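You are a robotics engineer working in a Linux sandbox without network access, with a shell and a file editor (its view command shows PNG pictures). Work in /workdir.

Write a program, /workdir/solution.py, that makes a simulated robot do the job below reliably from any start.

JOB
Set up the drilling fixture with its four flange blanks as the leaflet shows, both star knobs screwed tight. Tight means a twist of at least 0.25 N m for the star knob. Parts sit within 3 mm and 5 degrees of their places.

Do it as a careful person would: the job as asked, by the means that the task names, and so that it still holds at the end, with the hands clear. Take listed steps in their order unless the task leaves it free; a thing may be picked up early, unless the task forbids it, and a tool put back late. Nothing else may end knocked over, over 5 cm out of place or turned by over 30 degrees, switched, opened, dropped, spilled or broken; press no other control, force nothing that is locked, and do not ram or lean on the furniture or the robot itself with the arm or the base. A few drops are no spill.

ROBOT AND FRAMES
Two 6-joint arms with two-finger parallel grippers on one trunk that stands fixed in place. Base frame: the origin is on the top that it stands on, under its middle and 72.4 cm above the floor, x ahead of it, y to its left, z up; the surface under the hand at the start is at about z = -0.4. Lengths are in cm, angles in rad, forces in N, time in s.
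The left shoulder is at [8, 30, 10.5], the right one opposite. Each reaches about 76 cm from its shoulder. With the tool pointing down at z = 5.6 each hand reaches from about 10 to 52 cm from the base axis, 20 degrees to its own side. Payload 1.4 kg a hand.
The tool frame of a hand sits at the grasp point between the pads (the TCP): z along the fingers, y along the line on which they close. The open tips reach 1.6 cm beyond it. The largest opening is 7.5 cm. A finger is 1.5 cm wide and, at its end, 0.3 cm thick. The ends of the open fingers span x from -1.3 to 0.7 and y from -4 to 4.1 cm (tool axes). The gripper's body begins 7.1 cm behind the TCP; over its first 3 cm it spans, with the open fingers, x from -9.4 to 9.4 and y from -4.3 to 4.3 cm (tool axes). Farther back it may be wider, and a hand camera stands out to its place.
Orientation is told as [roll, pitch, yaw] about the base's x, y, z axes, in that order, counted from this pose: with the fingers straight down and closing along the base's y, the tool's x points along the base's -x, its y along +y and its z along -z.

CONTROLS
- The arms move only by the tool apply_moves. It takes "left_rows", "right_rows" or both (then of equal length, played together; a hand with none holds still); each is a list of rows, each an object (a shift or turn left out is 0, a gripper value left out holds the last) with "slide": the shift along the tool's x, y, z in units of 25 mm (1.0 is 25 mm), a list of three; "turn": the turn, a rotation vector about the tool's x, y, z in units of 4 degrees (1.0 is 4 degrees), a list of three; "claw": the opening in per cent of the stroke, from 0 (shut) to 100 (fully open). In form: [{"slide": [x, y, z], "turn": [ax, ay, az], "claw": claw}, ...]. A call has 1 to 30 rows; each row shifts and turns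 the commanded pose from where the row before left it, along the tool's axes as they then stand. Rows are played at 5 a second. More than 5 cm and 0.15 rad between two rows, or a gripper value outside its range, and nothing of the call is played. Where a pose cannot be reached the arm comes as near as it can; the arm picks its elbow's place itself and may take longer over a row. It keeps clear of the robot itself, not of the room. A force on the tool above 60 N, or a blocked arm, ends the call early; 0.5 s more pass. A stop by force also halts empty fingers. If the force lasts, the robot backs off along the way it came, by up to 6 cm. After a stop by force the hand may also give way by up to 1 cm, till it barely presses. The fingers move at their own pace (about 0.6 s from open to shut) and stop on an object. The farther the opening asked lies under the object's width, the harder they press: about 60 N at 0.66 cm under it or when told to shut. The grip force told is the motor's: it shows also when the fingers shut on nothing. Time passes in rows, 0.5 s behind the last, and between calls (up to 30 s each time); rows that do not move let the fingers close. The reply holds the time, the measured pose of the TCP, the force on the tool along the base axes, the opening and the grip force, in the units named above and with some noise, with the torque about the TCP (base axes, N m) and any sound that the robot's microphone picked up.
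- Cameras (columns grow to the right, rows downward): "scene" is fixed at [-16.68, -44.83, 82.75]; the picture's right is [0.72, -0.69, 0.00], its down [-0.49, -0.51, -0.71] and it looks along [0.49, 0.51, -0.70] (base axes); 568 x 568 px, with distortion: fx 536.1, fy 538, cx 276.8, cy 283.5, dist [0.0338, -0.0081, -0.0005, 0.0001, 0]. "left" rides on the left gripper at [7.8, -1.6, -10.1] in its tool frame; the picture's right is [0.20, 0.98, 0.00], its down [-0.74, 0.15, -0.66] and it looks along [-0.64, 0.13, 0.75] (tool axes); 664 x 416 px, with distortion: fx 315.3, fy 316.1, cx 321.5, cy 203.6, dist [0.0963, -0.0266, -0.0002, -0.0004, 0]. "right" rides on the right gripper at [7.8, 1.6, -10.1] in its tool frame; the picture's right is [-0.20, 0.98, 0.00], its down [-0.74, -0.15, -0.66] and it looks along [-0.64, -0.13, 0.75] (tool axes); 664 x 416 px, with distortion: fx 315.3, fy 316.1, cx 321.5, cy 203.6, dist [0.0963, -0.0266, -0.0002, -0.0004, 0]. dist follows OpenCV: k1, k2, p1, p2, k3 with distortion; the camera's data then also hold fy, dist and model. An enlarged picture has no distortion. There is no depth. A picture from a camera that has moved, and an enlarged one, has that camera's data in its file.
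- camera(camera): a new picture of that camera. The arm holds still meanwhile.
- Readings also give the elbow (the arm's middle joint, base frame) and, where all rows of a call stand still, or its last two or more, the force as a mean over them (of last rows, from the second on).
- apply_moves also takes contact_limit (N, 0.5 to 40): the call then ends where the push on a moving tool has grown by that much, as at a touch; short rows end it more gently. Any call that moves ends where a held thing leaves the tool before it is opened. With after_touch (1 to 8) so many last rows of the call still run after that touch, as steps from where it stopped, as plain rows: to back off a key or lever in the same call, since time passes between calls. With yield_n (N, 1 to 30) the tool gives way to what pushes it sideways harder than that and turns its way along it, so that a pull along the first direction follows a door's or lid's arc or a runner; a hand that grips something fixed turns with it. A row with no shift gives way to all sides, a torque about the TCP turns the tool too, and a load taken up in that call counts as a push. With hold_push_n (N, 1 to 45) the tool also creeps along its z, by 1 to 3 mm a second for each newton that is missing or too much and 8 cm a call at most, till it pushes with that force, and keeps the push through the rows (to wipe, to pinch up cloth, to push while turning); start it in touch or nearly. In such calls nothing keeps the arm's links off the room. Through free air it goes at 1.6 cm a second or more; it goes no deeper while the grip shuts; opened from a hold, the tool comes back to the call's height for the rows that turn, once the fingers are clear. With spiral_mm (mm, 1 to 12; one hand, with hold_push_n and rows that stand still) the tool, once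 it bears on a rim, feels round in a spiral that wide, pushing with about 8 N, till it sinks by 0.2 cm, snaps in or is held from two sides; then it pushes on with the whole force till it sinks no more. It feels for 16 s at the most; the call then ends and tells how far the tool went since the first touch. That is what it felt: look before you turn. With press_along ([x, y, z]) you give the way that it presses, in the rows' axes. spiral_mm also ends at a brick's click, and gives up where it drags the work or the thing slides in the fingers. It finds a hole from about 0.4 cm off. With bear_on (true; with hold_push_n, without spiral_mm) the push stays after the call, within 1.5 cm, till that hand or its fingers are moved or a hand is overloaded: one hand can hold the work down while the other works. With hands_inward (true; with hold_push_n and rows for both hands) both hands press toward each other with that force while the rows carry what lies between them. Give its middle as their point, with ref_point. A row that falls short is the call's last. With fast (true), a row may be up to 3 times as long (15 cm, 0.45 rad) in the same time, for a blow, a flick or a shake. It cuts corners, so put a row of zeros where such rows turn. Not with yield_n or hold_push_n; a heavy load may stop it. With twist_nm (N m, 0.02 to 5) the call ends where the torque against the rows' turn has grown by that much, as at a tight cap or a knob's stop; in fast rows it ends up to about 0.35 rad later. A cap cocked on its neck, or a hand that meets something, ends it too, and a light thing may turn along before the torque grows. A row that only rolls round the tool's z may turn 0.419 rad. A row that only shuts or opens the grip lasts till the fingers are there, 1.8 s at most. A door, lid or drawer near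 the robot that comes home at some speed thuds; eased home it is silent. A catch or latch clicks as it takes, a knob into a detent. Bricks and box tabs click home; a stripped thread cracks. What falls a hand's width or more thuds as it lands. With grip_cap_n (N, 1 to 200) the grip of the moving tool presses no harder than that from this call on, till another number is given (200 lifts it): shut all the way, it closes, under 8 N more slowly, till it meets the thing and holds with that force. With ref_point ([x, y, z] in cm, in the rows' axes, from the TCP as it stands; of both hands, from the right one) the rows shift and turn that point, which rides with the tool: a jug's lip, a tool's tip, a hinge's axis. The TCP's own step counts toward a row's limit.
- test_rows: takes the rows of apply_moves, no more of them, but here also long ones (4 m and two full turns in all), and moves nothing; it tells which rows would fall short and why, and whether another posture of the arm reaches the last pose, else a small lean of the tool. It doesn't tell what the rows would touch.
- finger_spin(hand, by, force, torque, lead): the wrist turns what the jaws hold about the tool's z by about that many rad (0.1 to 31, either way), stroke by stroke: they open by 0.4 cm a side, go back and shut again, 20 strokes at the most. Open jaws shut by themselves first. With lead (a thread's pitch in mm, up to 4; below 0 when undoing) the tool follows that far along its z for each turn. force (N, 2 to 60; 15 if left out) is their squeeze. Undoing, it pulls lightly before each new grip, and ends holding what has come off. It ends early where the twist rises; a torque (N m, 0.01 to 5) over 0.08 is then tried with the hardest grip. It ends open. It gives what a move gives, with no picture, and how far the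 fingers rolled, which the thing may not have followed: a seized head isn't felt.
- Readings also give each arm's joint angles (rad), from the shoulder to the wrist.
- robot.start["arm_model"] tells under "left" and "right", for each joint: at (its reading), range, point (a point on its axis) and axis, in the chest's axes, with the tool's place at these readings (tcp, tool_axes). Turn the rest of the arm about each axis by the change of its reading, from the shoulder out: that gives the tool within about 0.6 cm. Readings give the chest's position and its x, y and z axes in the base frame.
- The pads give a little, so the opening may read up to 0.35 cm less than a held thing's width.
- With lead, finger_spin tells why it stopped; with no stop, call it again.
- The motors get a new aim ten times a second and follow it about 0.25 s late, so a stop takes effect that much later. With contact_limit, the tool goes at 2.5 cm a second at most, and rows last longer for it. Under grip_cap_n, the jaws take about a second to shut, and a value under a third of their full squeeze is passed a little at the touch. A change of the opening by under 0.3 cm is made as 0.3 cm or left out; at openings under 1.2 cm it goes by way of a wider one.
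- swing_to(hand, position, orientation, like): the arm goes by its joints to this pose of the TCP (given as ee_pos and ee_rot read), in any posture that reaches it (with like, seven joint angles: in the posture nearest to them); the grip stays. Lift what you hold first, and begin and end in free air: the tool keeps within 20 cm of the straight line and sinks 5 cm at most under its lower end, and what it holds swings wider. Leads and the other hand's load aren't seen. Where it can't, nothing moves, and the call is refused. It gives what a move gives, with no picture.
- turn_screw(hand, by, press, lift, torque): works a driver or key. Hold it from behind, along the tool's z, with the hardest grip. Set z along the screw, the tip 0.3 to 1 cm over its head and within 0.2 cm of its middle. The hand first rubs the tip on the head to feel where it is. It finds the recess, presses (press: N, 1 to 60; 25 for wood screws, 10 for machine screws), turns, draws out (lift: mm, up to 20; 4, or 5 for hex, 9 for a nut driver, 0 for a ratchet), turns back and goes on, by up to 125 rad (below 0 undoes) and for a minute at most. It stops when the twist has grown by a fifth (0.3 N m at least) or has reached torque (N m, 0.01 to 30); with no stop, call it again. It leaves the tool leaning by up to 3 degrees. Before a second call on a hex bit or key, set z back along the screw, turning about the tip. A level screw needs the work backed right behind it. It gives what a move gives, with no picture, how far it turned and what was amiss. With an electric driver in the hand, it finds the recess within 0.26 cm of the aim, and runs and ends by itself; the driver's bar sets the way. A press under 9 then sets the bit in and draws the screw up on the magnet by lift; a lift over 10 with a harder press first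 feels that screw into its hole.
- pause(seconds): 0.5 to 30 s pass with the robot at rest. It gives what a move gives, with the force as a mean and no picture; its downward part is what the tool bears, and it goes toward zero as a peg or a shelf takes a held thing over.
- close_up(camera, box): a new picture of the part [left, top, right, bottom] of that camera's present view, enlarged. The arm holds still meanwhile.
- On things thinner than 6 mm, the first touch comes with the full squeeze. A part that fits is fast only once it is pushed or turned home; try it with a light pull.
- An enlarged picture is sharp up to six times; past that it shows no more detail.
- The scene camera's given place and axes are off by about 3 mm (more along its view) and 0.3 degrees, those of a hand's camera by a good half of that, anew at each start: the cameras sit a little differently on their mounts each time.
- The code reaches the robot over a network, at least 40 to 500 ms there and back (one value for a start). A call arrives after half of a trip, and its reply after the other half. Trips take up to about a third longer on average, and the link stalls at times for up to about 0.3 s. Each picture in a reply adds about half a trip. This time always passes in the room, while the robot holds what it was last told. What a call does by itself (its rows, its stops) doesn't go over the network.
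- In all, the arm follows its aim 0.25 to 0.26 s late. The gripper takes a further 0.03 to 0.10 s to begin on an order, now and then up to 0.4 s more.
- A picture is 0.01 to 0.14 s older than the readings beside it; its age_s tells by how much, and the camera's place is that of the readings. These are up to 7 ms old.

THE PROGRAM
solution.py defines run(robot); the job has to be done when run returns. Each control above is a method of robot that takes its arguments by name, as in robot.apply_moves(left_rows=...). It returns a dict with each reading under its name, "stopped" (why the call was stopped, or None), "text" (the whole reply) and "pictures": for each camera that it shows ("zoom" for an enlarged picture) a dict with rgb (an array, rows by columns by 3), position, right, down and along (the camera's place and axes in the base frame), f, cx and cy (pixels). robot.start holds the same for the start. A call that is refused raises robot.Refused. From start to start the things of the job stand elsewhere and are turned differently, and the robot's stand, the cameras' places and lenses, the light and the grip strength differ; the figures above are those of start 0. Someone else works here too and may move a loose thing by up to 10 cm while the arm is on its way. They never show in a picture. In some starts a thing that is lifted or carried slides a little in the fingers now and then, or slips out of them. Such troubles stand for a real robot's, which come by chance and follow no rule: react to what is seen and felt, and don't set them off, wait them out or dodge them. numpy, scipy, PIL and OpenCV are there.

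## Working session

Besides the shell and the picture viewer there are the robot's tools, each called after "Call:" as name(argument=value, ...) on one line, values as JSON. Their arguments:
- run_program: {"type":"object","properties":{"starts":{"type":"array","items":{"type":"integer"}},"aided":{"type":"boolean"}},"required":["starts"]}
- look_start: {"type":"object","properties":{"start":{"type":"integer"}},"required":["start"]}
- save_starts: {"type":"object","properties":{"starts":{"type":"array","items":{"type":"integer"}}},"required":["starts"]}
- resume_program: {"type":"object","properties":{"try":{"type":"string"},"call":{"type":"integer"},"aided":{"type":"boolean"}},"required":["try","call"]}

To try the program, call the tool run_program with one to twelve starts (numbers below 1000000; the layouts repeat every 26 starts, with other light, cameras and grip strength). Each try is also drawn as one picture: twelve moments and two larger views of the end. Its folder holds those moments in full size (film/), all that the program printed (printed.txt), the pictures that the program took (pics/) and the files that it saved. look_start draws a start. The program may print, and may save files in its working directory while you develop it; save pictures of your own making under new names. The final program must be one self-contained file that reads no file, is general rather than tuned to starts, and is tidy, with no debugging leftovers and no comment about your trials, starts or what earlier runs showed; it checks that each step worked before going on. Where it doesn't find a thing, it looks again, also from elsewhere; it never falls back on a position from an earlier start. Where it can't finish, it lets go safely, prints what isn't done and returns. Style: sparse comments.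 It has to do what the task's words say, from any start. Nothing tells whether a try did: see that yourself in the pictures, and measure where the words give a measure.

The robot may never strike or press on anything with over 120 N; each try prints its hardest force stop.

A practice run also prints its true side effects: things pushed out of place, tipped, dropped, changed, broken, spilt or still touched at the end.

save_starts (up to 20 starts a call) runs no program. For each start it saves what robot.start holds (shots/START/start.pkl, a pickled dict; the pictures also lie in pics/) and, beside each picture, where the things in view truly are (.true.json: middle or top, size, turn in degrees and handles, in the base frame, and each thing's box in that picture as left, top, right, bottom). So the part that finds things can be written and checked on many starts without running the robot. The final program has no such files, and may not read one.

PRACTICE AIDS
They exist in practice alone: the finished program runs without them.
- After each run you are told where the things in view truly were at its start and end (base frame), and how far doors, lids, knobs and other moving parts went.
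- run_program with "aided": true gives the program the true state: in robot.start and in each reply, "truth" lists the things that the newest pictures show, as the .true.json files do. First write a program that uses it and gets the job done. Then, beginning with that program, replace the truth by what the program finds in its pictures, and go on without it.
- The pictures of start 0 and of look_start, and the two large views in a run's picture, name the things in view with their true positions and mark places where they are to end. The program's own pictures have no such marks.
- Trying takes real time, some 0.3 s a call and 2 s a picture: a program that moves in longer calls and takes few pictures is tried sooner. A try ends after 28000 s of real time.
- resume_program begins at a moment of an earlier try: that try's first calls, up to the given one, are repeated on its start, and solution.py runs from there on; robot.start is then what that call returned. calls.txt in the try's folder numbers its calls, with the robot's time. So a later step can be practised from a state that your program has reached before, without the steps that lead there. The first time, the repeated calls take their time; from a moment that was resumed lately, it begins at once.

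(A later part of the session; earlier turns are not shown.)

Call:
run_program(starts=[318,320,325,326,327,328,329,330,333,334,336])

```text
start 318: the program ran to its end; ended at 1770 s after 888 calls; force stops 0; side effects: none; picture: runs/056_start318/film.png
truly, at the start (base frame, cm): locating pin middle [20.4, 6.6, 0.9], turned 147.0 degrees; flange blank middle [35.8, -58.0, 0.1], turned -91.0 degrees; locating pin middle [31.8, -5.4, 0.9], turned 130.0 degrees; flange blank middle [52.8, -30.4, 0.1], turned -69.0 degrees; locating pin middle [38.6, 25.5, 0.9], turned 32.0 degrees; flange blank middle [20.7, -35.2, 0.1], turned -131.0 degrees; locating pin middle [54.0, -15.8, 0.9], turned 46.0 degrees; flange blank middle [44.3, -47.7, 0.1], turned -63.0 degrees; tooling ball middle [57.2, -21.9, 1.6], turned -95.0 degrees; brass setting puck middle [46.0, 22.8, 1.0], turned 128.0 degrees; lift spring middle [23.8, -14.1, 0.6], turned -1.0 degrees; bridge clamp middle [70.1, -45.4, 0.0], turned 112.0 degrees; thick washer middle [27.3, -18.4, -0.6], turned -153.0 degrees; lift spring middle [47.8, -1.8, 0.6], turned 97.0 degrees; bridge clamp middle [34.1, -39.8, 0.0], turned -97.0 degrees; thick washer middle [27.9, 15.8, -0.6], turned 62.0 degrees
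truly, at the end (base frame, cm): flange blank middle [37.0, -26.2, 3.3], turned -30.0 degrees; flange blank middle [42.6, -10.5, 3.3], turned 5.0 degrees; locating pin middle [33.8, -12.6, 1.7], turned 47.0 degrees; flange blank middle [33.8, -12.6, 3.3], turned -42.0 degrees; flange blank middle [45.8, -24.1, 3.3], turned -62.0 degrees; tooling ball middle [35.4, -19.4, 2.4], turned -84.0 degrees; brass setting puck middle [44.2, -17.3, 1.8], turned 79.0 degrees; lift spring middle [41.4, -25.1, 2.8], turned -45.0 degrees; bridge clamp middle [38.2, -11.5, 4.8], turned -167.0 degrees; thick washer middle [41.4, -25.2, 6.1], turned -169.0 degrees; lift spring middle [38.2, -11.5, 2.8], turned 82.0 degrees; bridge clamp middle [41.4, -25.1, 4.8], turned 13.0 degrees; thick washer middle [38.1, -11.6, 6.1], turned 31.0 degrees; star knob middle [41.4, -25.2, 7.7], turned -38.0 degrees; star knob middle [38.2, -11.5, 7.7], turned 161.0 degrees; clamp rest middle [55.3, -42.4, -0.4], turned -77.0 degrees
A star knob is tight at 0.60 N m.
A star knob is tight at 0.57 N m.
real 1987 calls 888 troubles 1 leant 0 blocked 0

start 320: the program ran to its end; ended at 1538 s after 877 calls; force stops 0; side effects: none; picture: runs/056_start320/film.png
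truly, at the start (base frame, cm): locating pin middle [31.2, 53.8, 1.8], turned 167.0 degrees; flange blank middle [17.0, 17.2, 1.0], turned 21.0 degrees; locating pin middle [38.9, 41.3, 1.8], turned 109.0 degrees; flange blank middle [15.3, -18.0, 1.0], turned -106.0 degrees; locating pin middle [38.1, 26.7, 1.8], turned -59.0 degrees; flange blank middle [22.7, -9.5, 1.0], turned -173.0 degrees; locating pin middle [36.0, 34.4, 1.5], turned -159.0 degrees; flange blank middle [5.3, -15.9, 1.0], turned 42.0 degrees; tooling ball middle [52.6, 10.5, 2.5], turned 83.0 degrees; brass setting puck middle [51.0, 50.9, 1.9], turned -43.0 degrees; lift spring middle [23.3, 36.2, 1.5], turned 80.0 degrees; bridge clamp middle [10.7, -1.9, 0.9], turned 106.0 degrees; thick washer middle [58.6, 38.8, 0.3], turned -143.0 degrees; lift spring middle [48.9, 7.2, 1.5], turned -19.0 degrees; bridge clamp middle [23.3, -28.0, 0.9], turned -36.0 degrees; thick washer middle [36.4, 47.7, 0.3], turned 20.0 degrees
truly, at the end (base frame, cm): locating pin middle [31.9, 17.8, 2.6], turned 108.0 degrees; flange blank middle [31.9, 17.8, 4.2], turned 6.0 degrees; locating pin middle [40.6, 15.5, 2.6], turned 94.0 degrees; flange blank middle [37.0, 2.0, 4.2], turned -76.0 degrees; flange blank middle [40.6, 15.5, 4.2], turned -98.0 degrees; flange blank middle [28.4, 4.2, 4.2], turned 130.0 degrees; tooling ball middle [30.1, 11.0, 3.3], turned 68.0 degrees; brass setting puck middle [38.9, 8.7, 2.7], turned -104.0 degrees; lift spring middle [36.2, 16.7, 3.7], turned 80.0 degrees; bridge clamp middle [36.3, 16.7, 5.7], turned 165.0 degrees; thick washer middle [32.6, 3.1, 7.0], turned 173.0 degrees; lift spring middle [32.7, 3.0, 3.7], turned -36.0 degrees; bridge clamp middle [32.6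, 3.1, 5.7], turned -14.0 degrees; thick washer middle [36.3, 16.7, 7.0], turned -25.0 degrees; star knob middle [32.7, 3.1, 8.6], turned 95.0 degrees; star knob middle [36.3, 16.7, 8.6], turned -54.0 degrees
A star knob is tight at 0.61 N m.
A star knob is tight at 0.54 N m.
real 1671 calls 877 troubles 0 leant 0 blocked 0

start 325: the program ran to its end; ended at 1792 s after 1026 calls; force stops 0; side effects: none; picture: runs/056_start325/film.png
truly, at the start (base frame, cm): locating pin middle [34.9, 34.4, 1.5], turned -1.0 degrees; flange blank middle [6.5, -11.0, 0.8], turned 153.0 degrees; locating pin middle [40.7, 31.1, 1.5], turned 65.0 degrees; locating pin middle [32.3, 23.9, 1.5], turned 166.0 degrees; flange blank middle [18.9, 16.9, 0.8], turned 132.0 degrees; locating pin middle [39.1, -9.5, 1.5], turned -24.0 degrees; tooling ball middle [70.9, 21.1, 0.8], turned -115.0 degrees; brass setting puck middle [60.8, 35.0, 2.2], turned -95.0 degrees; lift spring middle [48.4, 5.4, 1.3], turned 76.0 degrees; bridge clamp middle [16.4, -18.8, 0.8], turned -133.0 degrees; thick washer middle [43.1, 44.3, 0.1], turned -155.0 degrees; lift spring middle [47.8, 38.9, 1.3], turned -159.0 degrees; bridge clamp middle [23.6, -7.8, 0.7], turned -24.0 degrees; thick washer middle [41.5, 23.9, 0.1], turned 26.0 degrees; star knob middle [26.5, 43.8, 0.9], turned 141.0 degrees; star knob middle [46.1, -0.7, 0.9], turned -106.0 degrees
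truly, at the end (base frame, cm): locating pin middle [34.1, 16.8, 2.3], turned -64.0 degrees; flange blank middle [31.4, 0.4, 4.0], turned 123.0 degrees; locating pin middle [40.7, 10.7, 2.3], turned 48.0 degrees; flange blank middle [24.7, 6.5, 4.0], turned -7.0 degrees; flange blank middle [34.0, 16.8, 4.0], turned 68.0 degrees; flange blank middle [40.7, 10.8, 4.0], turned 44.0 degrees; tooling ball middle [29.4, 11.7, 3.1], turned -142.0 degrees; brass setting puck middle [36.0, 5.6, 2.4], turned 152.0 degrees; lift spring middle [37.4, 13.7, 3.5], turned 60.0 degrees; bridge clamp middle [28.1, 3.4, 5.4], turned -42.0 degrees; thick washer middle [37.4, 13.9, 6.8], turned 146.0 degrees; lift spring middle [28.0, 3.4, 3.5], turned 148.0 degrees; bridge clamp middle [37.3, 13.8, 5.4], turned -42.0 degrees; thick washer middle [28.1, 3.4, 6.8], turned 40.0 degrees; star knob middle [37.4, 13.8, 9.3], turned 76.0 degrees; star knob middle [28.0, 3.4, 9.3], turned -104.0 degrees
The pin has left its seat.
The puck has left its seat.
A star knob is tight at 0.00 N m.
A star knob is tight at 0.00 N m.
real 1993 calls 1026 troubles 5 leant 0 blocked 0

start 326: the program ran to its end; ended at 1718 s after 911 calls; force stops 0; side effects: none; picture: runs/056_start326/film.png
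truly, at the start (base frame, cm): locating pin middle [11.7, 6.3, 1.4], turned 66.0 degrees; flange blank middle [4.8, -51.2, 0.6], turned -133.0 degrees; locating pin middle [21.9, 9.1, 1.4], turned -80.0 degrees; locating pin middle [18.3, -15.0, 1.4], turned 89.0 degrees; flange blank middle [20.5, -53.8, 0.6], turned -169.0 degrees; locating pin middle [42.6, -30.1, 1.4], turned -82.0 degrees; flange blank middle [15.4, -65.5, 0.6], turned -56.0 degrees; tooling ball middle [47.6, 17.2, 2.1], turned 10.0 degrees; brass setting puck middle [23.1, 1.2, 1.5], turned 24.0 degrees; lift spring middle [16.5, -24.4, 1.1], turned 27.0 degrees; bridge clamp middle [43.8, -51.6, 0.5], turned 77.0 degrees; thick washer middle [43.0, -14.6, -0.1], turned -88.0 degrees; lift spring middle [32.7, 17.3, 1.1], turned -69.0 degrees; bridge clamp middle [56.9, -58.2, 0.5], turned -173.0 degrees; thick washer middle [5.8, 14.6, -0.1], turned -22.0 degrees; star knob middle [10.7, -11.3, 0.7], turned 85.0 degrees
truly, at the end (base frame, cm): locating pin middle [24.0, -35.8, 2.2], turned -8.0 degrees; flange blank middle [23.9, -35.8, 3.8], turned -42.0 degrees; locating pin middle [32.9, -36.6, 2.2], turned -168.0 degrees; flange blank middle [34.1, -22.7, 3.8], turned -4.0 degrees; locating pin middle [34.1, -22.7, 2.2], turned -142.0 degrees; flange blank middle [25.2, -21.9, 3.8], turned -108.0 degrees; locating pin middle [25.2, -21.9, 2.2], turned -83.0 degrees; flange blank middle [32.9, -36.6, 3.8], turned -11.0 degrees; tooling ball middle [24.6, -28.9, 2.9], turned -83.0 degrees; brass setting puck middle [33.6, -29.7, 2.3], turned -36.0 degrees; lift spring middle [28.4, -36.3, 3.3], turned 114.0 degrees; bridge clamp middle [28.4, -36.3, 5.3], turned 175.0 degrees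; thick washer middle [29.7, -22.3, 6.6], turned -103.0 degrees; lift spring middle [29.7, -22.3, 3.3], turned -94.0 degrees; bridge clamp middle [29.7, -22.3, 5.3], turned 175.0 degrees; thick washer middle [28.5, -36.2, 6.6], turned -141.0 degrees
The pin has left its seat.
The puck has left its seat.
The ball has left its seat.
A star knob is tight at 0.00 N m.
A star knob is tight at 0.00 N m.
real 2005 calls 911 troubles 1 leant 0 blocked 0

start 327: the program ran to its end; ended at 1315 s after 885 calls; force stops 0; side effects: none; picture: runs/056_start327/film.png
truly, at the start (base frame, cm): locating pin middle [53.9, 18.2, 1.3], turned -97.0 degrees; flange blank middle [51.8, -22.9, 0.9], turned 40.0 degrees; locating pin middle [42.0, -4.7, 1.6], turned 170.0 degrees; flange blank middle [16.9, -28.1, 0.9], turned -83.0 degrees; locating pin middle [57.3, 3.3, 1.6], turned 38.0 degrees; flange blank middle [27.4, -45.7, 0.9], turned 152.0 degrees; locating pin middle [15.1, 0.3, 1.6], turned 147.0 degrees; flange blank middle [20.8, -36.5, 0.9], turned 95.0 degrees; tooling ball middle [47.6, -14.0, 2.4], turned -107.0 degrees; brass setting puck middle [23.8, 15.1, 1.7], turned 168.0 degrees; lift spring middle [56.8, 11.8, 1.3], turned 25.0 degrees; bridge clamp middle [46.2, -37.5, 1.0], turned 54.0 degrees; thick washer middle [30.0, 6.1, 0.2], turned -44.0 degrees; lift spring middle [48.5, -3.5, 1.3], turned 169.0 degrees; bridge clamp middle [59.5, -50.1, 0.7], turned 75.0 degrees; thick washer middle [22.8, 5.5, 0.2], turned 152.0 degrees
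truly, at the end (base frame, cm): locating pin middle [40.3, -11.9, 2.4], turned 62.0 degrees; flange blank middle [30.3, -25.3, 4.1], turned 40.0 degrees; flange blank middle [39.3, -25.9, 4.1], turned -173.0 degrees; locating pin middle [31.3, -11.4, 2.4], turned 24.0 degrees; flange blank middle [40.3, -11.9, 4.1], turned -119.0 degrees; flange blank middle [31.3, -11.3, 4.1], turned 79.0 degrees; tooling ball middle [30.9, -18.3, 3.2], turned -106.0 degrees; brass setting puck middle [39.8, -18.9, 2.5], turned 125.0 degrees; lift spring middle [35.8, -11.6, 3.5], turned -23.0 degrees; bridge clamp middle [34.9, -25.6, 5.5], turned -4.0 degrees; thick washer middle [34.9, -25.6, 6.9], turned -88.0 degrees; lift spring middle [35.0, -25.6, 3.5], turned 168.0 degrees; bridge clamp middle [35.9, -11.6, 5.5], turned 176.0 degrees; thick washer middle [35.8, -11.6, 6.9], turned 92.0 degrees; star knob middle [34.9, -25.6, 9.3], turned -116.0 degrees; star knob middle [35.8, -11.6, 9.3], turned -75.0 degrees
The ball has left its seat.
The puck has left its seat.
A star knob is tight at 0.00 N m.
A star knob is tight at 0.00 N m.
real 1481 calls 885 troubles 1 leant 0 blocked 0

start 328: the program ran to its end; ended at 1487 s after 968 calls; force stops 0; side effects: none; picture: runs/056_start328/film.png
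truly, at the start (base frame, cm): locating pin middle [32.4, 38.2, 1.3], turned 118.0 degrees; flange blank middle [13.0, -7.7, 0.8], turned -130.0 degrees; locating pin middle [59.5, 45.5, 1.5], turned 68.0 degrees; flange blank middle [22.2, 4.3, 0.8], turned -94.0 degrees; flange blank middle [49.9, 11.6, 0.8], turned -149.0 degrees; locating pin middle [31.0, 44.4, 1.5], turned -76.0 degrees; flange blank middle [26.1, -12.8, 0.8], turned -53.0 degrees; tooling ball middle [46.7, 35.9, 2.3], turned -116.0 degrees; brass setting puck middle [24.4, 28.9, 1.6], turned -113.0 degrees; lift spring middle [13.0, 33.2, 1.3], turned 83.0 degrees; bridge clamp middle [15.5, 22.3, 0.6], turned 49.0 degrees; thick washer middle [16.9, 46.1, 0.1], turned -37.0 degrees; lift spring middle [55.3, 31.2, 1.3], turned -162.0 degrees; bridge clamp middle [9.8, 10.4, 0.6], turned -149.0 degrees; thick washer middle [25.9, 39.7, 0.1], turned -42.0 degrees; star knob middle [49.5, 21.9, 0.9], turned 177.0 degrees
truly, at the end (base frame, cm): locating pin middle [33.6, 28.2, 2.3], turned -170.0 degrees; flange blank middle [40.1, 12.9, 4.0], turned -115.0 degrees; flange blank middle [42.4, 26.7, 4.0], turned -18.0 degrees; flange blank middle [31.3, 14.4, 4.0], turned -153.0 degrees; locating pin middle [42.4, 26.7, 2.3], turned -92.0 degrees; flange blank middle [33.6, 28.2, 4.0], turned 8.0 degrees; tooling ball middle [32.5, 21.3, 3.1], turned -175.0 degrees; brass setting puck middle [41.3, 19.8, 2.4], turned -126.0 degrees; lift spring middle [38.0, 27.4, 3.5], turned -161.0 degrees; bridge clamp middle [38.1, 27.5, 5.4], turned -10.0 degrees; thick washer middle [38.0, 27.4, 6.8], turned -113.0 degrees; lift spring middle [35.7, 13.7, 3.5], turned 167.0 degrees; bridge clamp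 middle [35.7, 13.6, 5.4], turned -9.0 degrees; thick washer middle [35.8, 13.6, 6.8], turned -88.0 degrees; star knob middle [35.7, 13.6, 9.3], turned 120.0 degrees; star knob middle [38.0, 27.4, 9.3], turned 150.0 degrees
The pin has left its seat.
The ball has left its seat.
The puck has left its seat.
A star knob is tight at 0.00 N m.
A star knob is tight at 0.00 N m.
real 1931 calls 968 troubles 3 leant 0 blocked 0

start 329: the program ran to its end; ended at 1181 s after 815 calls; force stops 0; side effects: none; picture: runs/056_start329/film.png
truly, at the start (base frame, cm): locating pin middle [24.9, 1.4, 0.9], turned 25.0 degrees; flange blank middle [38.0, -36.8, 0.1], turned 101.0 degrees; locating pin middle [23.1, -10.8, 0.9], turned -32.0 degrees; flange blank middle [39.1, -49.2, 0.1], turned -146.0 degrees; locating pin middle [42.0, 4.0, 0.7], turned 21.0 degrees; flange blank middle [46.8, -42.9, 0.1], turned 16.0 degrees; locating pin middle [46.3, 21.6, 0.6], turned -95.0 degrees; flange blank middle [22.3, -20.9, 0.1], turned 11.0 degrees; tooling ball middle [45.1, 17.9, 1.6], turned 27.0 degrees; brass setting puck middle [53.1, -6.9, 1.0], turned -91.0 degrees; lift spring middle [38.5, -30.4, 0.6], turned -27.0 degrees; bridge clamp middle [57.2, -51.6, 0.0], turned -172.0 degrees; thick washer middle [21.8, 0.9, -0.6], turned 112.0 degrees; lift spring middle [12.6, -13.1, 0.6], turned 19.0 degrees; bridge clamp middle [52.8, -26.4, 0.0], turned -145.0 degrees; thick washer middle [22.3, 15.4, -0.6], turned -153.0 degrees
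truly, at the end (base frame, cm): locating pin middle [36.7, -21.2, 1.7], turned 13.0 degrees; flange blank middle [36.7, -21.2, 3.3], turned 131.0 degrees; locating pin middle [33.2, -7.7, 1.7], turned -63.0 degrees; flange blank middle [45.4, -18.9, 3.3], turned -129.0 degrees; locating pin middle [41.9, -5.4, 1.7], turned 23.0 degrees; flange blank middle [41.9, -5.4, 3.3], turned 92.0 degrees; locating pin middle [45.4, -18.9, 1.7], turned -149.0 degrees; flange blank middle [33.2, -7.7, 3.3], turned -4.0 degrees; tooling ball middle [34.9, -14.4, 2.4], turned -18.0 degrees; brass setting puck middle [43.7, -12.1, 1.8], turned -92.0 degrees; lift spring middle [41.1, -20.0, 2.8], turned -57.0 degrees; bridge clamp middle [41.1, -20.0, 4.8], turned -165.0 degrees; thick washer middle [37.5, -6.5, 6.1], turned 69.0 degrees; lift spring middle [37.6, -6.5, 2.8], turned -42.0 degrees; bridge clamp middle [37.5, -6.6, 4.8], turned -166.0 degrees; thick washer middle [41.1, -20.0, 6.1], turned 177.0 degrees
A star knob is tight at 0.00 N m.
A star knob is tight at 0.00 N m.
real 1608 calls 815 troubles 0 leant 0 blocked 0

start 330: the program ran to its end; ended at 1349 s after 810 calls; force stops 0; side effects: none; picture: runs/056_start330/film.png
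truly, at the start (base frame, cm): locating pin middle [54.4, -4.4, 1.6], turned 52.0 degrees; flange blank middle [26.7, -38.1, 0.9], turned -66.0 degrees; flange blank middle [33.7, -62.9, 0.9], turned -14.0 degrees; locating pin middle [20.2, 10.5, 1.6], turned 144.0 degrees; flange blank middle [54.5, -23.7, 0.9], turned -21.0 degrees; locating pin middle [39.8, -5.2, 1.6], turned -95.0 degrees; flange blank middle [25.0, -53.5, 0.9], turned -86.0 degrees; tooling ball middle [33.8, -7.4, 2.4], turned 30.0 degrees; brass setting puck middle [27.8, -0.2, 1.7], turned 67.0 degrees; lift spring middle [24.2, -18.3, 1.3], turned 81.0 degrees; bridge clamp middle [64.8, -43.0, 0.7], turned -163.0 degrees; thick washer middle [59.0, 17.5, 0.2], turned -64.0 degrees; lift spring middle [6.3, 8.2, 1.3], turned -56.0 degrees; bridge clamp middle [51.2, -51.0, 1.3], turned -87.0 degrees; thick washer middle [54.5, 2.7, 0.2], turned -177.0 degrees; star knob middle [16.5, -7.7, 1.0], turned -132.0 degrees
truly, at the end (base frame, cm): flange blank middle [43.9, -26.9, 4.1], turned -65.0 degrees; flange blank middle [42.2, -13.0, 4.1], turned 75.0 degrees; flange blank middle [33.2, -14.1, 4.1], turned -21.0 degrees; flange blank middle [35.0, -28.0, 4.1], turned -42.0 degrees; tooling ball middle [34.2, -21.1, 3.2], turned -1.0 degrees; brass setting puck middle [43.1, -19.9, 2.5], turned 22.0 degrees; lift spring middle [37.7, -13.6, 3.5], turned 80.0 degrees; bridge clamp middle [39.4, -27.4, 5.5], turned -173.0 degrees; thick washer middle [37.7, -13.6, 6.9], turned -106.0 degrees; lift spring middle [39.5, -27.5, 3.5], turned -161.0 degrees; bridge clamp middle [37.8, -13.5, 5.5], turned 8.0 degrees; thick washer middle [39.6, -27.5, 6.9], turned 154.0 degrees; star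 knob middle [39.5, -27.4, 9.3], turned 154.0 degrees; star knob middle [37.7, -13.5, 9.3], turned -135.0 degrees; clamp rest middle [48.2, -51.2, 0.4], turned -87.0 degrees
A star knob is tight at 0.00 N m.
A star knob is tight at 0.00 N m.
real 1442 calls 810 troubles 1 leant 0 blocked 0

start 333: the program ran to its end; ended at 2198 s after 1179 calls; force stops 0; side effects: fx rest was pushed out of place; picture: runs/056_start333/film.png
truly, at the start (base frame, cm): locating pin middle [21.6, 40.1, 1.7], turned 58.0 degrees; flange blank middle [47.6, -7.1, 1.0], turned -41.0 degrees; locating pin middle [66.0, 40.4, 1.7], turned -78.0 degrees; flange blank middle [31.9, -15.1, 1.0], turned -10.0 degrees; locating pin middle [41.4, 54.7, 1.7], turned -50.0 degrees; flange blank middle [18.2, 1.4, 1.0], turned 127.0 degrees; locating pin middle [31.3, 35.1, 1.7], turned -9.0 degrees; flange blank middle [17.9, -10.2, 1.0], turned -154.0 degrees; tooling ball middle [27.5, 27.0, 2.5], turned -41.0 degrees; brass setting puck middle [28.1, 12.4, 1.8], turned -108.0 degrees; lift spring middle [22.8, 16.8, 1.5], turned 89.0 degrees; bridge clamp middle [29.7, -25.6, 0.8], turned -46.0 degrees; thick washer middle [26.3, 3.3, 0.3], turned -141.0 degrees; lift spring middle [68.2, 45.0, 1.5], turned 73.0 degrees; bridge clamp middle [53.5, -30.1, 0.8], turned 17.0 degrees; thick washer middle [57.7, 51.3, 0.3], turned -136.0 degrees
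truly, at the end (base frame, cm): locating pin middle [36.0, 14.7, 2.5], turned -31.0 degrees; flange blank middle [41.9, -0.8, 4.2], turned -11.0 degrees; locating pin middle [33.2, 1.0, 2.5], turned -138.0 degrees; flange blank middle [36.1, 14.8, 4.2], turned 7.0 degrees; locating pin middle [44.8, 12.9, 2.5], turned -67.0 degrees; flange blank middle [44.8, 12.9, 4.2], turned -156.0 degrees; locating pin middle [41.9, -0.8, 2.5], turned -11.0 degrees; flange blank middle [33.2, 1.0, 4.2], turned 172.0 degrees; tooling ball middle [34.5, 7.9, 3.3], turned 156.0 degrees; brass setting puck middle [43.3, 6.0, 2.6], turned -94.0 degrees; lift spring middle [37.6, 0.1, 3.7], turned 38.0 degrees; bridge clamp middle [40.5, 13.9, 5.6], turned -12.0 degrees; thick washer middle [37.5, 0.0, 7.0], turned -143.0 degrees; lift spring middle [40.5, 13.8, 3.7], turned -15.0 degrees; bridge clamp middle [37.5, 0.0, 5.6], turned -12.0 degrees; thick washer middle [40.5, 13.8, 7.0], turned -166.0 degrees
The ball has left its seat.
A star knob is tight at 0.59 N m.
A star knob is tight at 0.54 N m.
real 2491 calls 1179 troubles 8 leant 0 blocked 0

start 334: the program ran to its end; ended at 1955 s after 1146 calls; force stops 0; side effects: fx knob0 is still touched; picture: runs/056_start334/film.png
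truly, at the start (base frame, cm): locating pin middle [45.6, -7.0, 1.4], turned 84.0 degrees; flange blank middle [25.0, -35.1, 0.7], turned 78.0 degrees; locating pin middle [23.4, -10.3, 1.4], turned 174.0 degrees; flange blank middle [23.1, -59.9, 0.7], turned 177.0 degrees; locating pin middle [29.1, 19.8, 1.4], turned 47.0 degrees; flange blank middle [25.1, -45.0, 0.7], turned -138.0 degrees; locating pin middle [23.6, -22.0, 1.4], turned 87.0 degrees; tooling ball middle [35.3, 20.2, 2.2], turned 126.0 degrees; brass setting puck middle [24.7, 5.7, 1.5], turned -13.0 degrees; lift spring middle [5.7, 13.1, 1.1], turned 175.0 degrees; bridge clamp middle [49.6, -63.3, 0.5], turned -20.0 degrees; thick washer middle [21.8, -28.1, 0.0], turned -119.0 degrees; lift spring middle [11.5, -7.2, 1.1], turned 100.0 degrees; bridge clamp middle [51.1, -36.4, 0.5], turned -59.0 degrees; thick washer middle [16.6, -29.0, 0.0], turned -74.0 degrees; star knob middle [15.9, -13.1, 0.8], turned -112.0 degrees
truly, at the end (base frame, cm): flange blank middle [29.2, -16.9, 3.9], turned 87.0 degrees; flange blank middle [31.2, -30.8, 3.9], turned -107.0 degrees; flange blank middle [38.1, -15.6, 3.9], turned -52.0 degrees; flange blank middle [40.1, -29.5, 3.9], turned -26.0 degrees; tooling ball middle [30.2, -23.9, 3.0], turned 76.0 degrees; brass setting puck middle [39.2, -22.6, 2.3], turned 96.0 degrees; lift spring middle [35.8, -30.2, 3.3], turned 71.0 degrees; bridge clamp middle [35.7, -30.1, 5.3], turned 8.0 degrees; thick washer middle [33.8, -16.3, 6.7], turned -165.0 degrees; lift spring middle [33.7, -16.2, 3.3], turned 53.0 degrees; bridge clamp middle [33.8, -16.3, 5.3], turned 8.0 degrees; thick washer middle [35.8, -30.1, 6.7], turned 73.0 degrees; star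 knob middle [32.6, -56.4, 3.6], turned 176.0 degrees; star knob middle [33.7, -16.3, 9.2], turned 48.0 degrees; clamp rest middle [48.1, -48.6, 0.2], turned -81.0 degrees
The puck has left its seat.
Stopped: a knob could not be fitted.
Not done: fit 1 x knob, tighten 2 x knob
real 2434 calls 1146 troubles 36 leant 0 blocked 0

start 336: the program ran to its end; ended at 1842 s after 973 calls; force stops 0; side effects: none; picture: runs/056_start336/film.png
truly, at the start (base frame, cm): locating pin middle [42.2, 1.5, 1.0], turned -89.0 degrees; flange blank middle [16.2, 25.7, 0.3], turned -133.0 degrees; locating pin middle [47.7, 12.4, 1.0], turned 23.0 degrees; flange blank middle [19.8, 16.4, 0.3], turned -137.0 degrees; locating pin middle [46.2, 24.2, 1.0], turned 27.0 degrees; flange blank middle [7.9, 8.1, 0.3], turned -19.0 degrees; locating pin middle [49.4, 2.6, 1.0], turned -147.0 degrees; flange blank middle [0.8, -10.8, 0.3], turned -154.0 degrees; tooling ball middle [61.9, 35.6, 1.8], turned 177.0 degrees; brass setting puck middle [35.0, 25.8, 1.1], turned 105.0 degrees; lift spring middle [43.9, 43.3, 0.7], turned 143.0 degrees; bridge clamp middle [30.7, -9.0, 0.1], turned -159.0 degrees; thick washer middle [64.3, 42.8, -0.4], turned -131.0 degrees; lift spring middle [25.1, 21.4, 0.7], turned -134.0 degrees; bridge clamp middle [-8.6, 17.9, 0.1], turned -123.0 degrees; thick washer middle [60.2, 46.5, -0.4], turned -168.0 degrees
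truly, at the end (base frame, cm): flange blank middle [41.0, 9.0, 3.5], turned 63.0 degrees; locating pin middle [24.4, 8.4, 1.8], turned -67.0 degrees; flange blank middle [29.5, 1.0, 3.5], turned -120.0 degrees; locating pin middle [29.5, 1.0, 1.8], turned -6.0 degrees; flange blank middle [35.9, 16.4, 3.5], turned -63.0 degrees; flange blank middle [24.5, 8.4, 3.5], turned 160.0 degrees; tooling ball middle [30.2, 12.4, 2.6], turned 147.0 degrees; brass setting puck middle [35.3, 5.0, 1.9], turned 48.0 degrees; lift spring middle [38.5, 12.7, 2.9], turned 140.0 degrees; bridge clamp middle [38.5, 12.6, 4.9], turned 124.0 degrees; thick washer middle [38.5, 12.6, 6.3], turned 169.0 degrees; lift spring middle [27.0, 4.8, 2.9], turned -164.0 degrees; bridge clamp middle [27.1, 4.7, 4.9], turned -56.0 degrees; thick washer middle [27.0, 4.8, 6.3], turned 118.0 degrees; star knob middle [27.0, 4.7, 7.9], turned 96.0 degrees; star knob middle [38.5, 12.7, 7.9], turned 160.0 degrees
A star knob is tight at 0.59 N m.
A star knob is tight at 0.52 N m.
real 2118 calls 973 troubles 2 leant 0 blocked 0
```

```bash
cd /workdir && ls && wc -l src/*.py && grep -c . runs/056_start334/log.txt && grep Trying runs/056_start334/log.txt | cut -c1-200 | head -60
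```

```text
build.py
cal.pkl
dev.py
e_new.py
e_new2.py
ed.py
exp
final_045.py
lg.sh
lib.py
lint.py
mk.sh
mont.py
ov.py
pics
runs
shots
sm.sh
solution.py
src
src_045
start0
t_a.py
t_b.py
t_c.py
t_cal.py
t_cal2.py
t_cal3.py
t_cal4.py
t_cl.py
t_cl2.py
t_col.py
t_crop.py
t_dep.py
t_dep2.py
t_det.py
t_dim.py
t_dim2.py
t_dim3.py
t_dip.py
t_e.py
t_end.py
t_err.py
t_err2.py
t_err3.py
t_f.py
t_fing.py
t_fp.py
t_fx.py
t_h.py
t_hit.py
t_k.py
t_l.py
t_lag.py
t_lag2.py
t_low.py
t_m.py
t_mv.py
t_p.py
t_pl.py
t_plan.py
t_r.py
t_sag.py
t_self.py
t_self2.py
t_seq.py
t_show.py
t_v.py
t_vis.py
t_wall.py
t_wall2.py
t_wall3.py
t_why.py
t_x.py
t_z.py
tab.py
tr.sh
    95 src/10_base.py
    82 src/20_kin.py
    96 src/25_clear.py
   166 src/30_shapes.py
    47 src/35_parts.py
   174 src/40_view.py
    94 src/50_room.py
    68 src/55_calib.py
    71 src/58_route.py
   383 src/60_arm.py
   117 src/65_find.py
   246 src/70_spot.py
   199 src/75_survey.py
   189 src/80_plan.py
   341 src/85_handle.py
   125 src/87_knob.py
   121 src/90_job.py
    27 src/95_run.py
  2641 total
753
240 458s PRINT Trying again: the puck does not sit right
478 806s PRINT Trying again: the clamp does not sit right
815 1320s PRINT Trying again: the puck does not find its seat
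917 1521s PRINT Trying again: the clamp is not where it was
1081 1851s PRINT Trying again: the knob does not sit right
1095 1879s PRINT Trying again: the knob is not where it was
1145 1953s PRINT Trying again: the knob cannot be set down as it is held
1145 1953s PRINT Trying again: the knob cannot be set down as it is held
1145 1953s PRINT Trying again: the knob cannot be set down as it is held
1145 1953s PRINT Trying again: the knob cannot be set down as it is held
1145 1953s PRINT Trying again: the knob cannot be set down as it is held
1145 1953s PRINT Trying again: the knob cannot be set down as it is held
1145 1953s PRINT Trying again: the knob cannot be set down as it is held
1145 1953s PRINT Trying again: the knob cannot be set down as it is held
1145 1953s PRINT Trying again: the knob cannot be set down as it is held
1145 1953s PRINT Trying again: the knob cannot be set down as it is held
1145 1953s PRINT Trying again: the knob cannot be set down as it is held
1145 1953s PRINT Trying again: the knob cannot be set down as it is held
1145 1953s PRINT Trying again: the knob cannot be set down as it is held
1145 1953s PRINT Trying again: the knob cannot be set down as it is held
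1145 1953s PRINT Trying again: the knob cannot be set down as it is held
1145 1953s PRINT Trying again: the knob cannot be set down as it is held
1145 1953s PRINT Trying again: the knob cannot be set down as it is held
1145 1953s PRINT Trying again: the knob cannot be set down as it is held
1145 1953s PRINT Trying again: the knob cannot be set down as it is held
1145 1953s PRINT Trying again: the knob cannot be set down as it is held
1145 1953s PRINT Trying again: the knob cannot be set down as it is held
1145 1953s PRINT Trying again: the knob cannot be set down as it is held
1145 1953s PRINT Trying again: the knob cannot be set down as it is held
1145 1953s PRINT Trying again: the knob cannot be set down as it is held
1145 1953s PRINT Trying again: the knob cannot be set down as it is held
1145 1953s PRINT Trying again: the knob cannot be set down as it is held
1145 1953s PRINT Trying again: the knob cannot be set down as it is held
1145 1953s PRINT Trying again: the knob cannot be set down as it is held
1145 1953s PRINT Trying again: the knob cannot be set down as it is held
1145 1953s PRINT Trying again: the knob cannot be set down as it is held
```

```bash
cd /workdir && grep Trying runs/056_start333/log.txt | cut -c1-200 | head -60; cat exp/cfg.py; cat exp/full.py; cat lg.sh
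```

```text
312 571s PRINT Trying again: the spring does not sit right
359 654s PRINT Trying again: the flange does not sit right
518 889s PRINT Trying again: the clamp does not sit right
638 1093s PRINT Trying again: the clamp cannot be set down as it is held
647 1116s PRINT Trying again: the clamp is not where it was
670 1160s PRINT Trying again: the clamp does not sit right
762 1330s PRINT Trying again: the clamp cannot be set down as it is held
762 1330s PRINT Trying again: the clamp cannot be set down as it is held
ONLY={};DROPS={333:['flange','clamp','clamp'],334:['puck','clamp','knob']}
SLIPS={};NOSCENE={336}
KNOCK={325:[('spring','pin'),('clamp','flange'),('washer','puck')],326:[('flange','pin'),('clamp','puck'),('knob','ball')],327:[('flange','ball'),('knob','puck')],328:[('puck','pin'),('clamp','ball'),('washer','puck')]}
AUDIT={329,330,331}
job=run
def run(robot):
    cv2.setNumThreads(1);t0=time.time();H=SimpleNamespace(survey=None);init=Rig.__init__
    def made(rig,robot):
        init(rig,robot);H.rig=rig;H.D=D=Dbg(rig,9000,45);D.hook()
        def looked(sv,rig):
            H.survey=sv;room=rig.room;pickle.dump(dump_state(rig,sv),open('survey.pkl','wb'));D.log('SURVEY missing',sv.missing(),'real %.0f'%(time.time()-t0))
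            leaf=[t for t in room.furniture if t.kind=='leaflet'][0];v=rig.overlook(leaf.centre(),24);g=np.mgrid[29.7:0:150j,-21:21:210j]
            a=sample(v.rgb,v.project(apply(leaf.pose,np.dstack([g[1],g[0],0*g[0]]))));v=rig.overlook(room.plate[:3,3],16);g=np.mgrid[0:-2.2:20j,-12.5:12.5:210j]
            b=sample(v.rgb,v.project(apply(room.plate,np.dstack([g[1],0*g[0]-8.5,g[0]]))));cv2.imwrite('leaf.jpg',np.vstack([a,b])[...,::-1])
        D.wrap('look_round',after=looked)
        D.wrap('next_move',lambda *a:pickle.dump(dump_state(rig,H.survey,False),open('s%d.pkl'%D.n,'wb')))
    Rig.__init__=made;N=int(os.getcwd().split('start')[-1].split('_')[0]);rng=np.random.default_rng(N)
    if N in NOSCENE: globals()['find_plate']=lambda rig:None
    if N in ONLY: STEPS[:]=[s for s in STEPS if s[0] in ONLY[N]]
    drops=list(DROPS.get(N,[]));eng=engage
    def dropping(arm,seat):
        if seat.kind in drops:
            drops.remove(seat.kind);arm.glide([shifted(arm.pose(),2*EZ),shifted(arm.pose(),2*EZ+about(2,rng.uniform(0,7))[0]*rng.uniform(1,3.5))]);arm.grip(arm.opening+.8);arm.grip(0);raise Trouble('TEST DROP '+seat.kind)
        eng(arm,seat)
    globals()['engage']=dropping
    slips=list(SLIPS.get(N,[]));pk=pick
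    def slipping(sv,m):
        pk(sv,m);a=m.arm
        if m.source.kind in slips:
            slips.remove(m.source.kind);d=unit((m.target.centre()-a.pose()[:3,3])*[1,1,0])*rng.uniform(1,6)+rng.uniform(2,5)*EZ
            path=a.line([shifted(a.pose(),1.5*EZ)],1);a.play(a.led(path));path=a.line([shifted(a.pose(),d)],1.5)
            if a.clearance(path,a.shape(),a.room.blocks()).min()<.5 or a.solve(shifted(a.pose(),d))[1]<.05: path=[a.q]
            a.play(a.led(path),a.opening+.5);a.tracked or a.regain_track();a.grip(0);raise Trouble('TEST SLIP '+m.source.kind)
    globals()['pick']=slipping
    knocks=list(KNOCK.get(N,[]));ft=fit
    def knocking(sv,arm,seat):
        ft(sv,arm,seat);room=sv.room
        if N in AUDIT and not sv.wanted(seat.kind): room.disturbed=True
        if knocks and knocks[0][0]==seat.kind:
            kind=knocks.pop(0)[1];others=[b for t in room.fitted if t.kind!=kind for b in t.blocks()]
            parts=[t for t in room.fitted if t.kind==kind and all(b.distance(t.centre()+2*EZ)>.5 for b in others)];part=parts[rng.integers(len(parts))]
            H.D.log('TEST KNOCK',kind);room.fitted.remove(part);t=Thing(kind,part.pose);t.quality,t.eye=.6,np.zeros(3);sv.add(t)
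            P=Planner(sv.rig);src=site_of(room,t);m=cheapest(*(P.carry(src,x) for x in P.free_sites(kind,[0],12)))
            approach(sv,m);pk(sv,m);put_down(sv,m.arm,m.target)
            sv.sightings=[x for x in sv.sightings if x.kind!=kind or norm(x.centre()-m.target.centre())>4];room.fitted.append(part);sv.choose();room.disturbed=seat.kind not in('washer','knob');H.D.log('TEST KNOCKED')
    globals()['fit']=knocking
    if N in SLIPS or N in KNOCK or N in AUDIT: Turner.tighten=lambda t:0
    try:
        job(robot);cv2.imwrite('end.jpg',H.rig.overlook(H.rig.room.plate[:3,3]+2*EZ,15).rgb[...,::-1])
    except Exception: print(traceback.format_exc())
    if H.survey: pickle.dump(dump_state(H.rig,H.survey),open('state.pkl','wb'))
    pickle.dump(H.D.fits,open('fits.pkl','wb'));pickle.dump(H.D.moves,open('moves.pkl','wb'));T=open('log.txt').read();print('real',round(time.time()-t0),'calls',H.D.n,'troubles',T.count('Trying'),'leant',T.count('leant'),'blocked',T.count('was blocked'))
# lg.sh run first last [exclude]
awk -v a=$2 -v b=$3 '$1>=a && $1<=b' runs/$1/log.txt | grep -v -E "${4:-zzzz}" | cut -c1-${5:-150}
```

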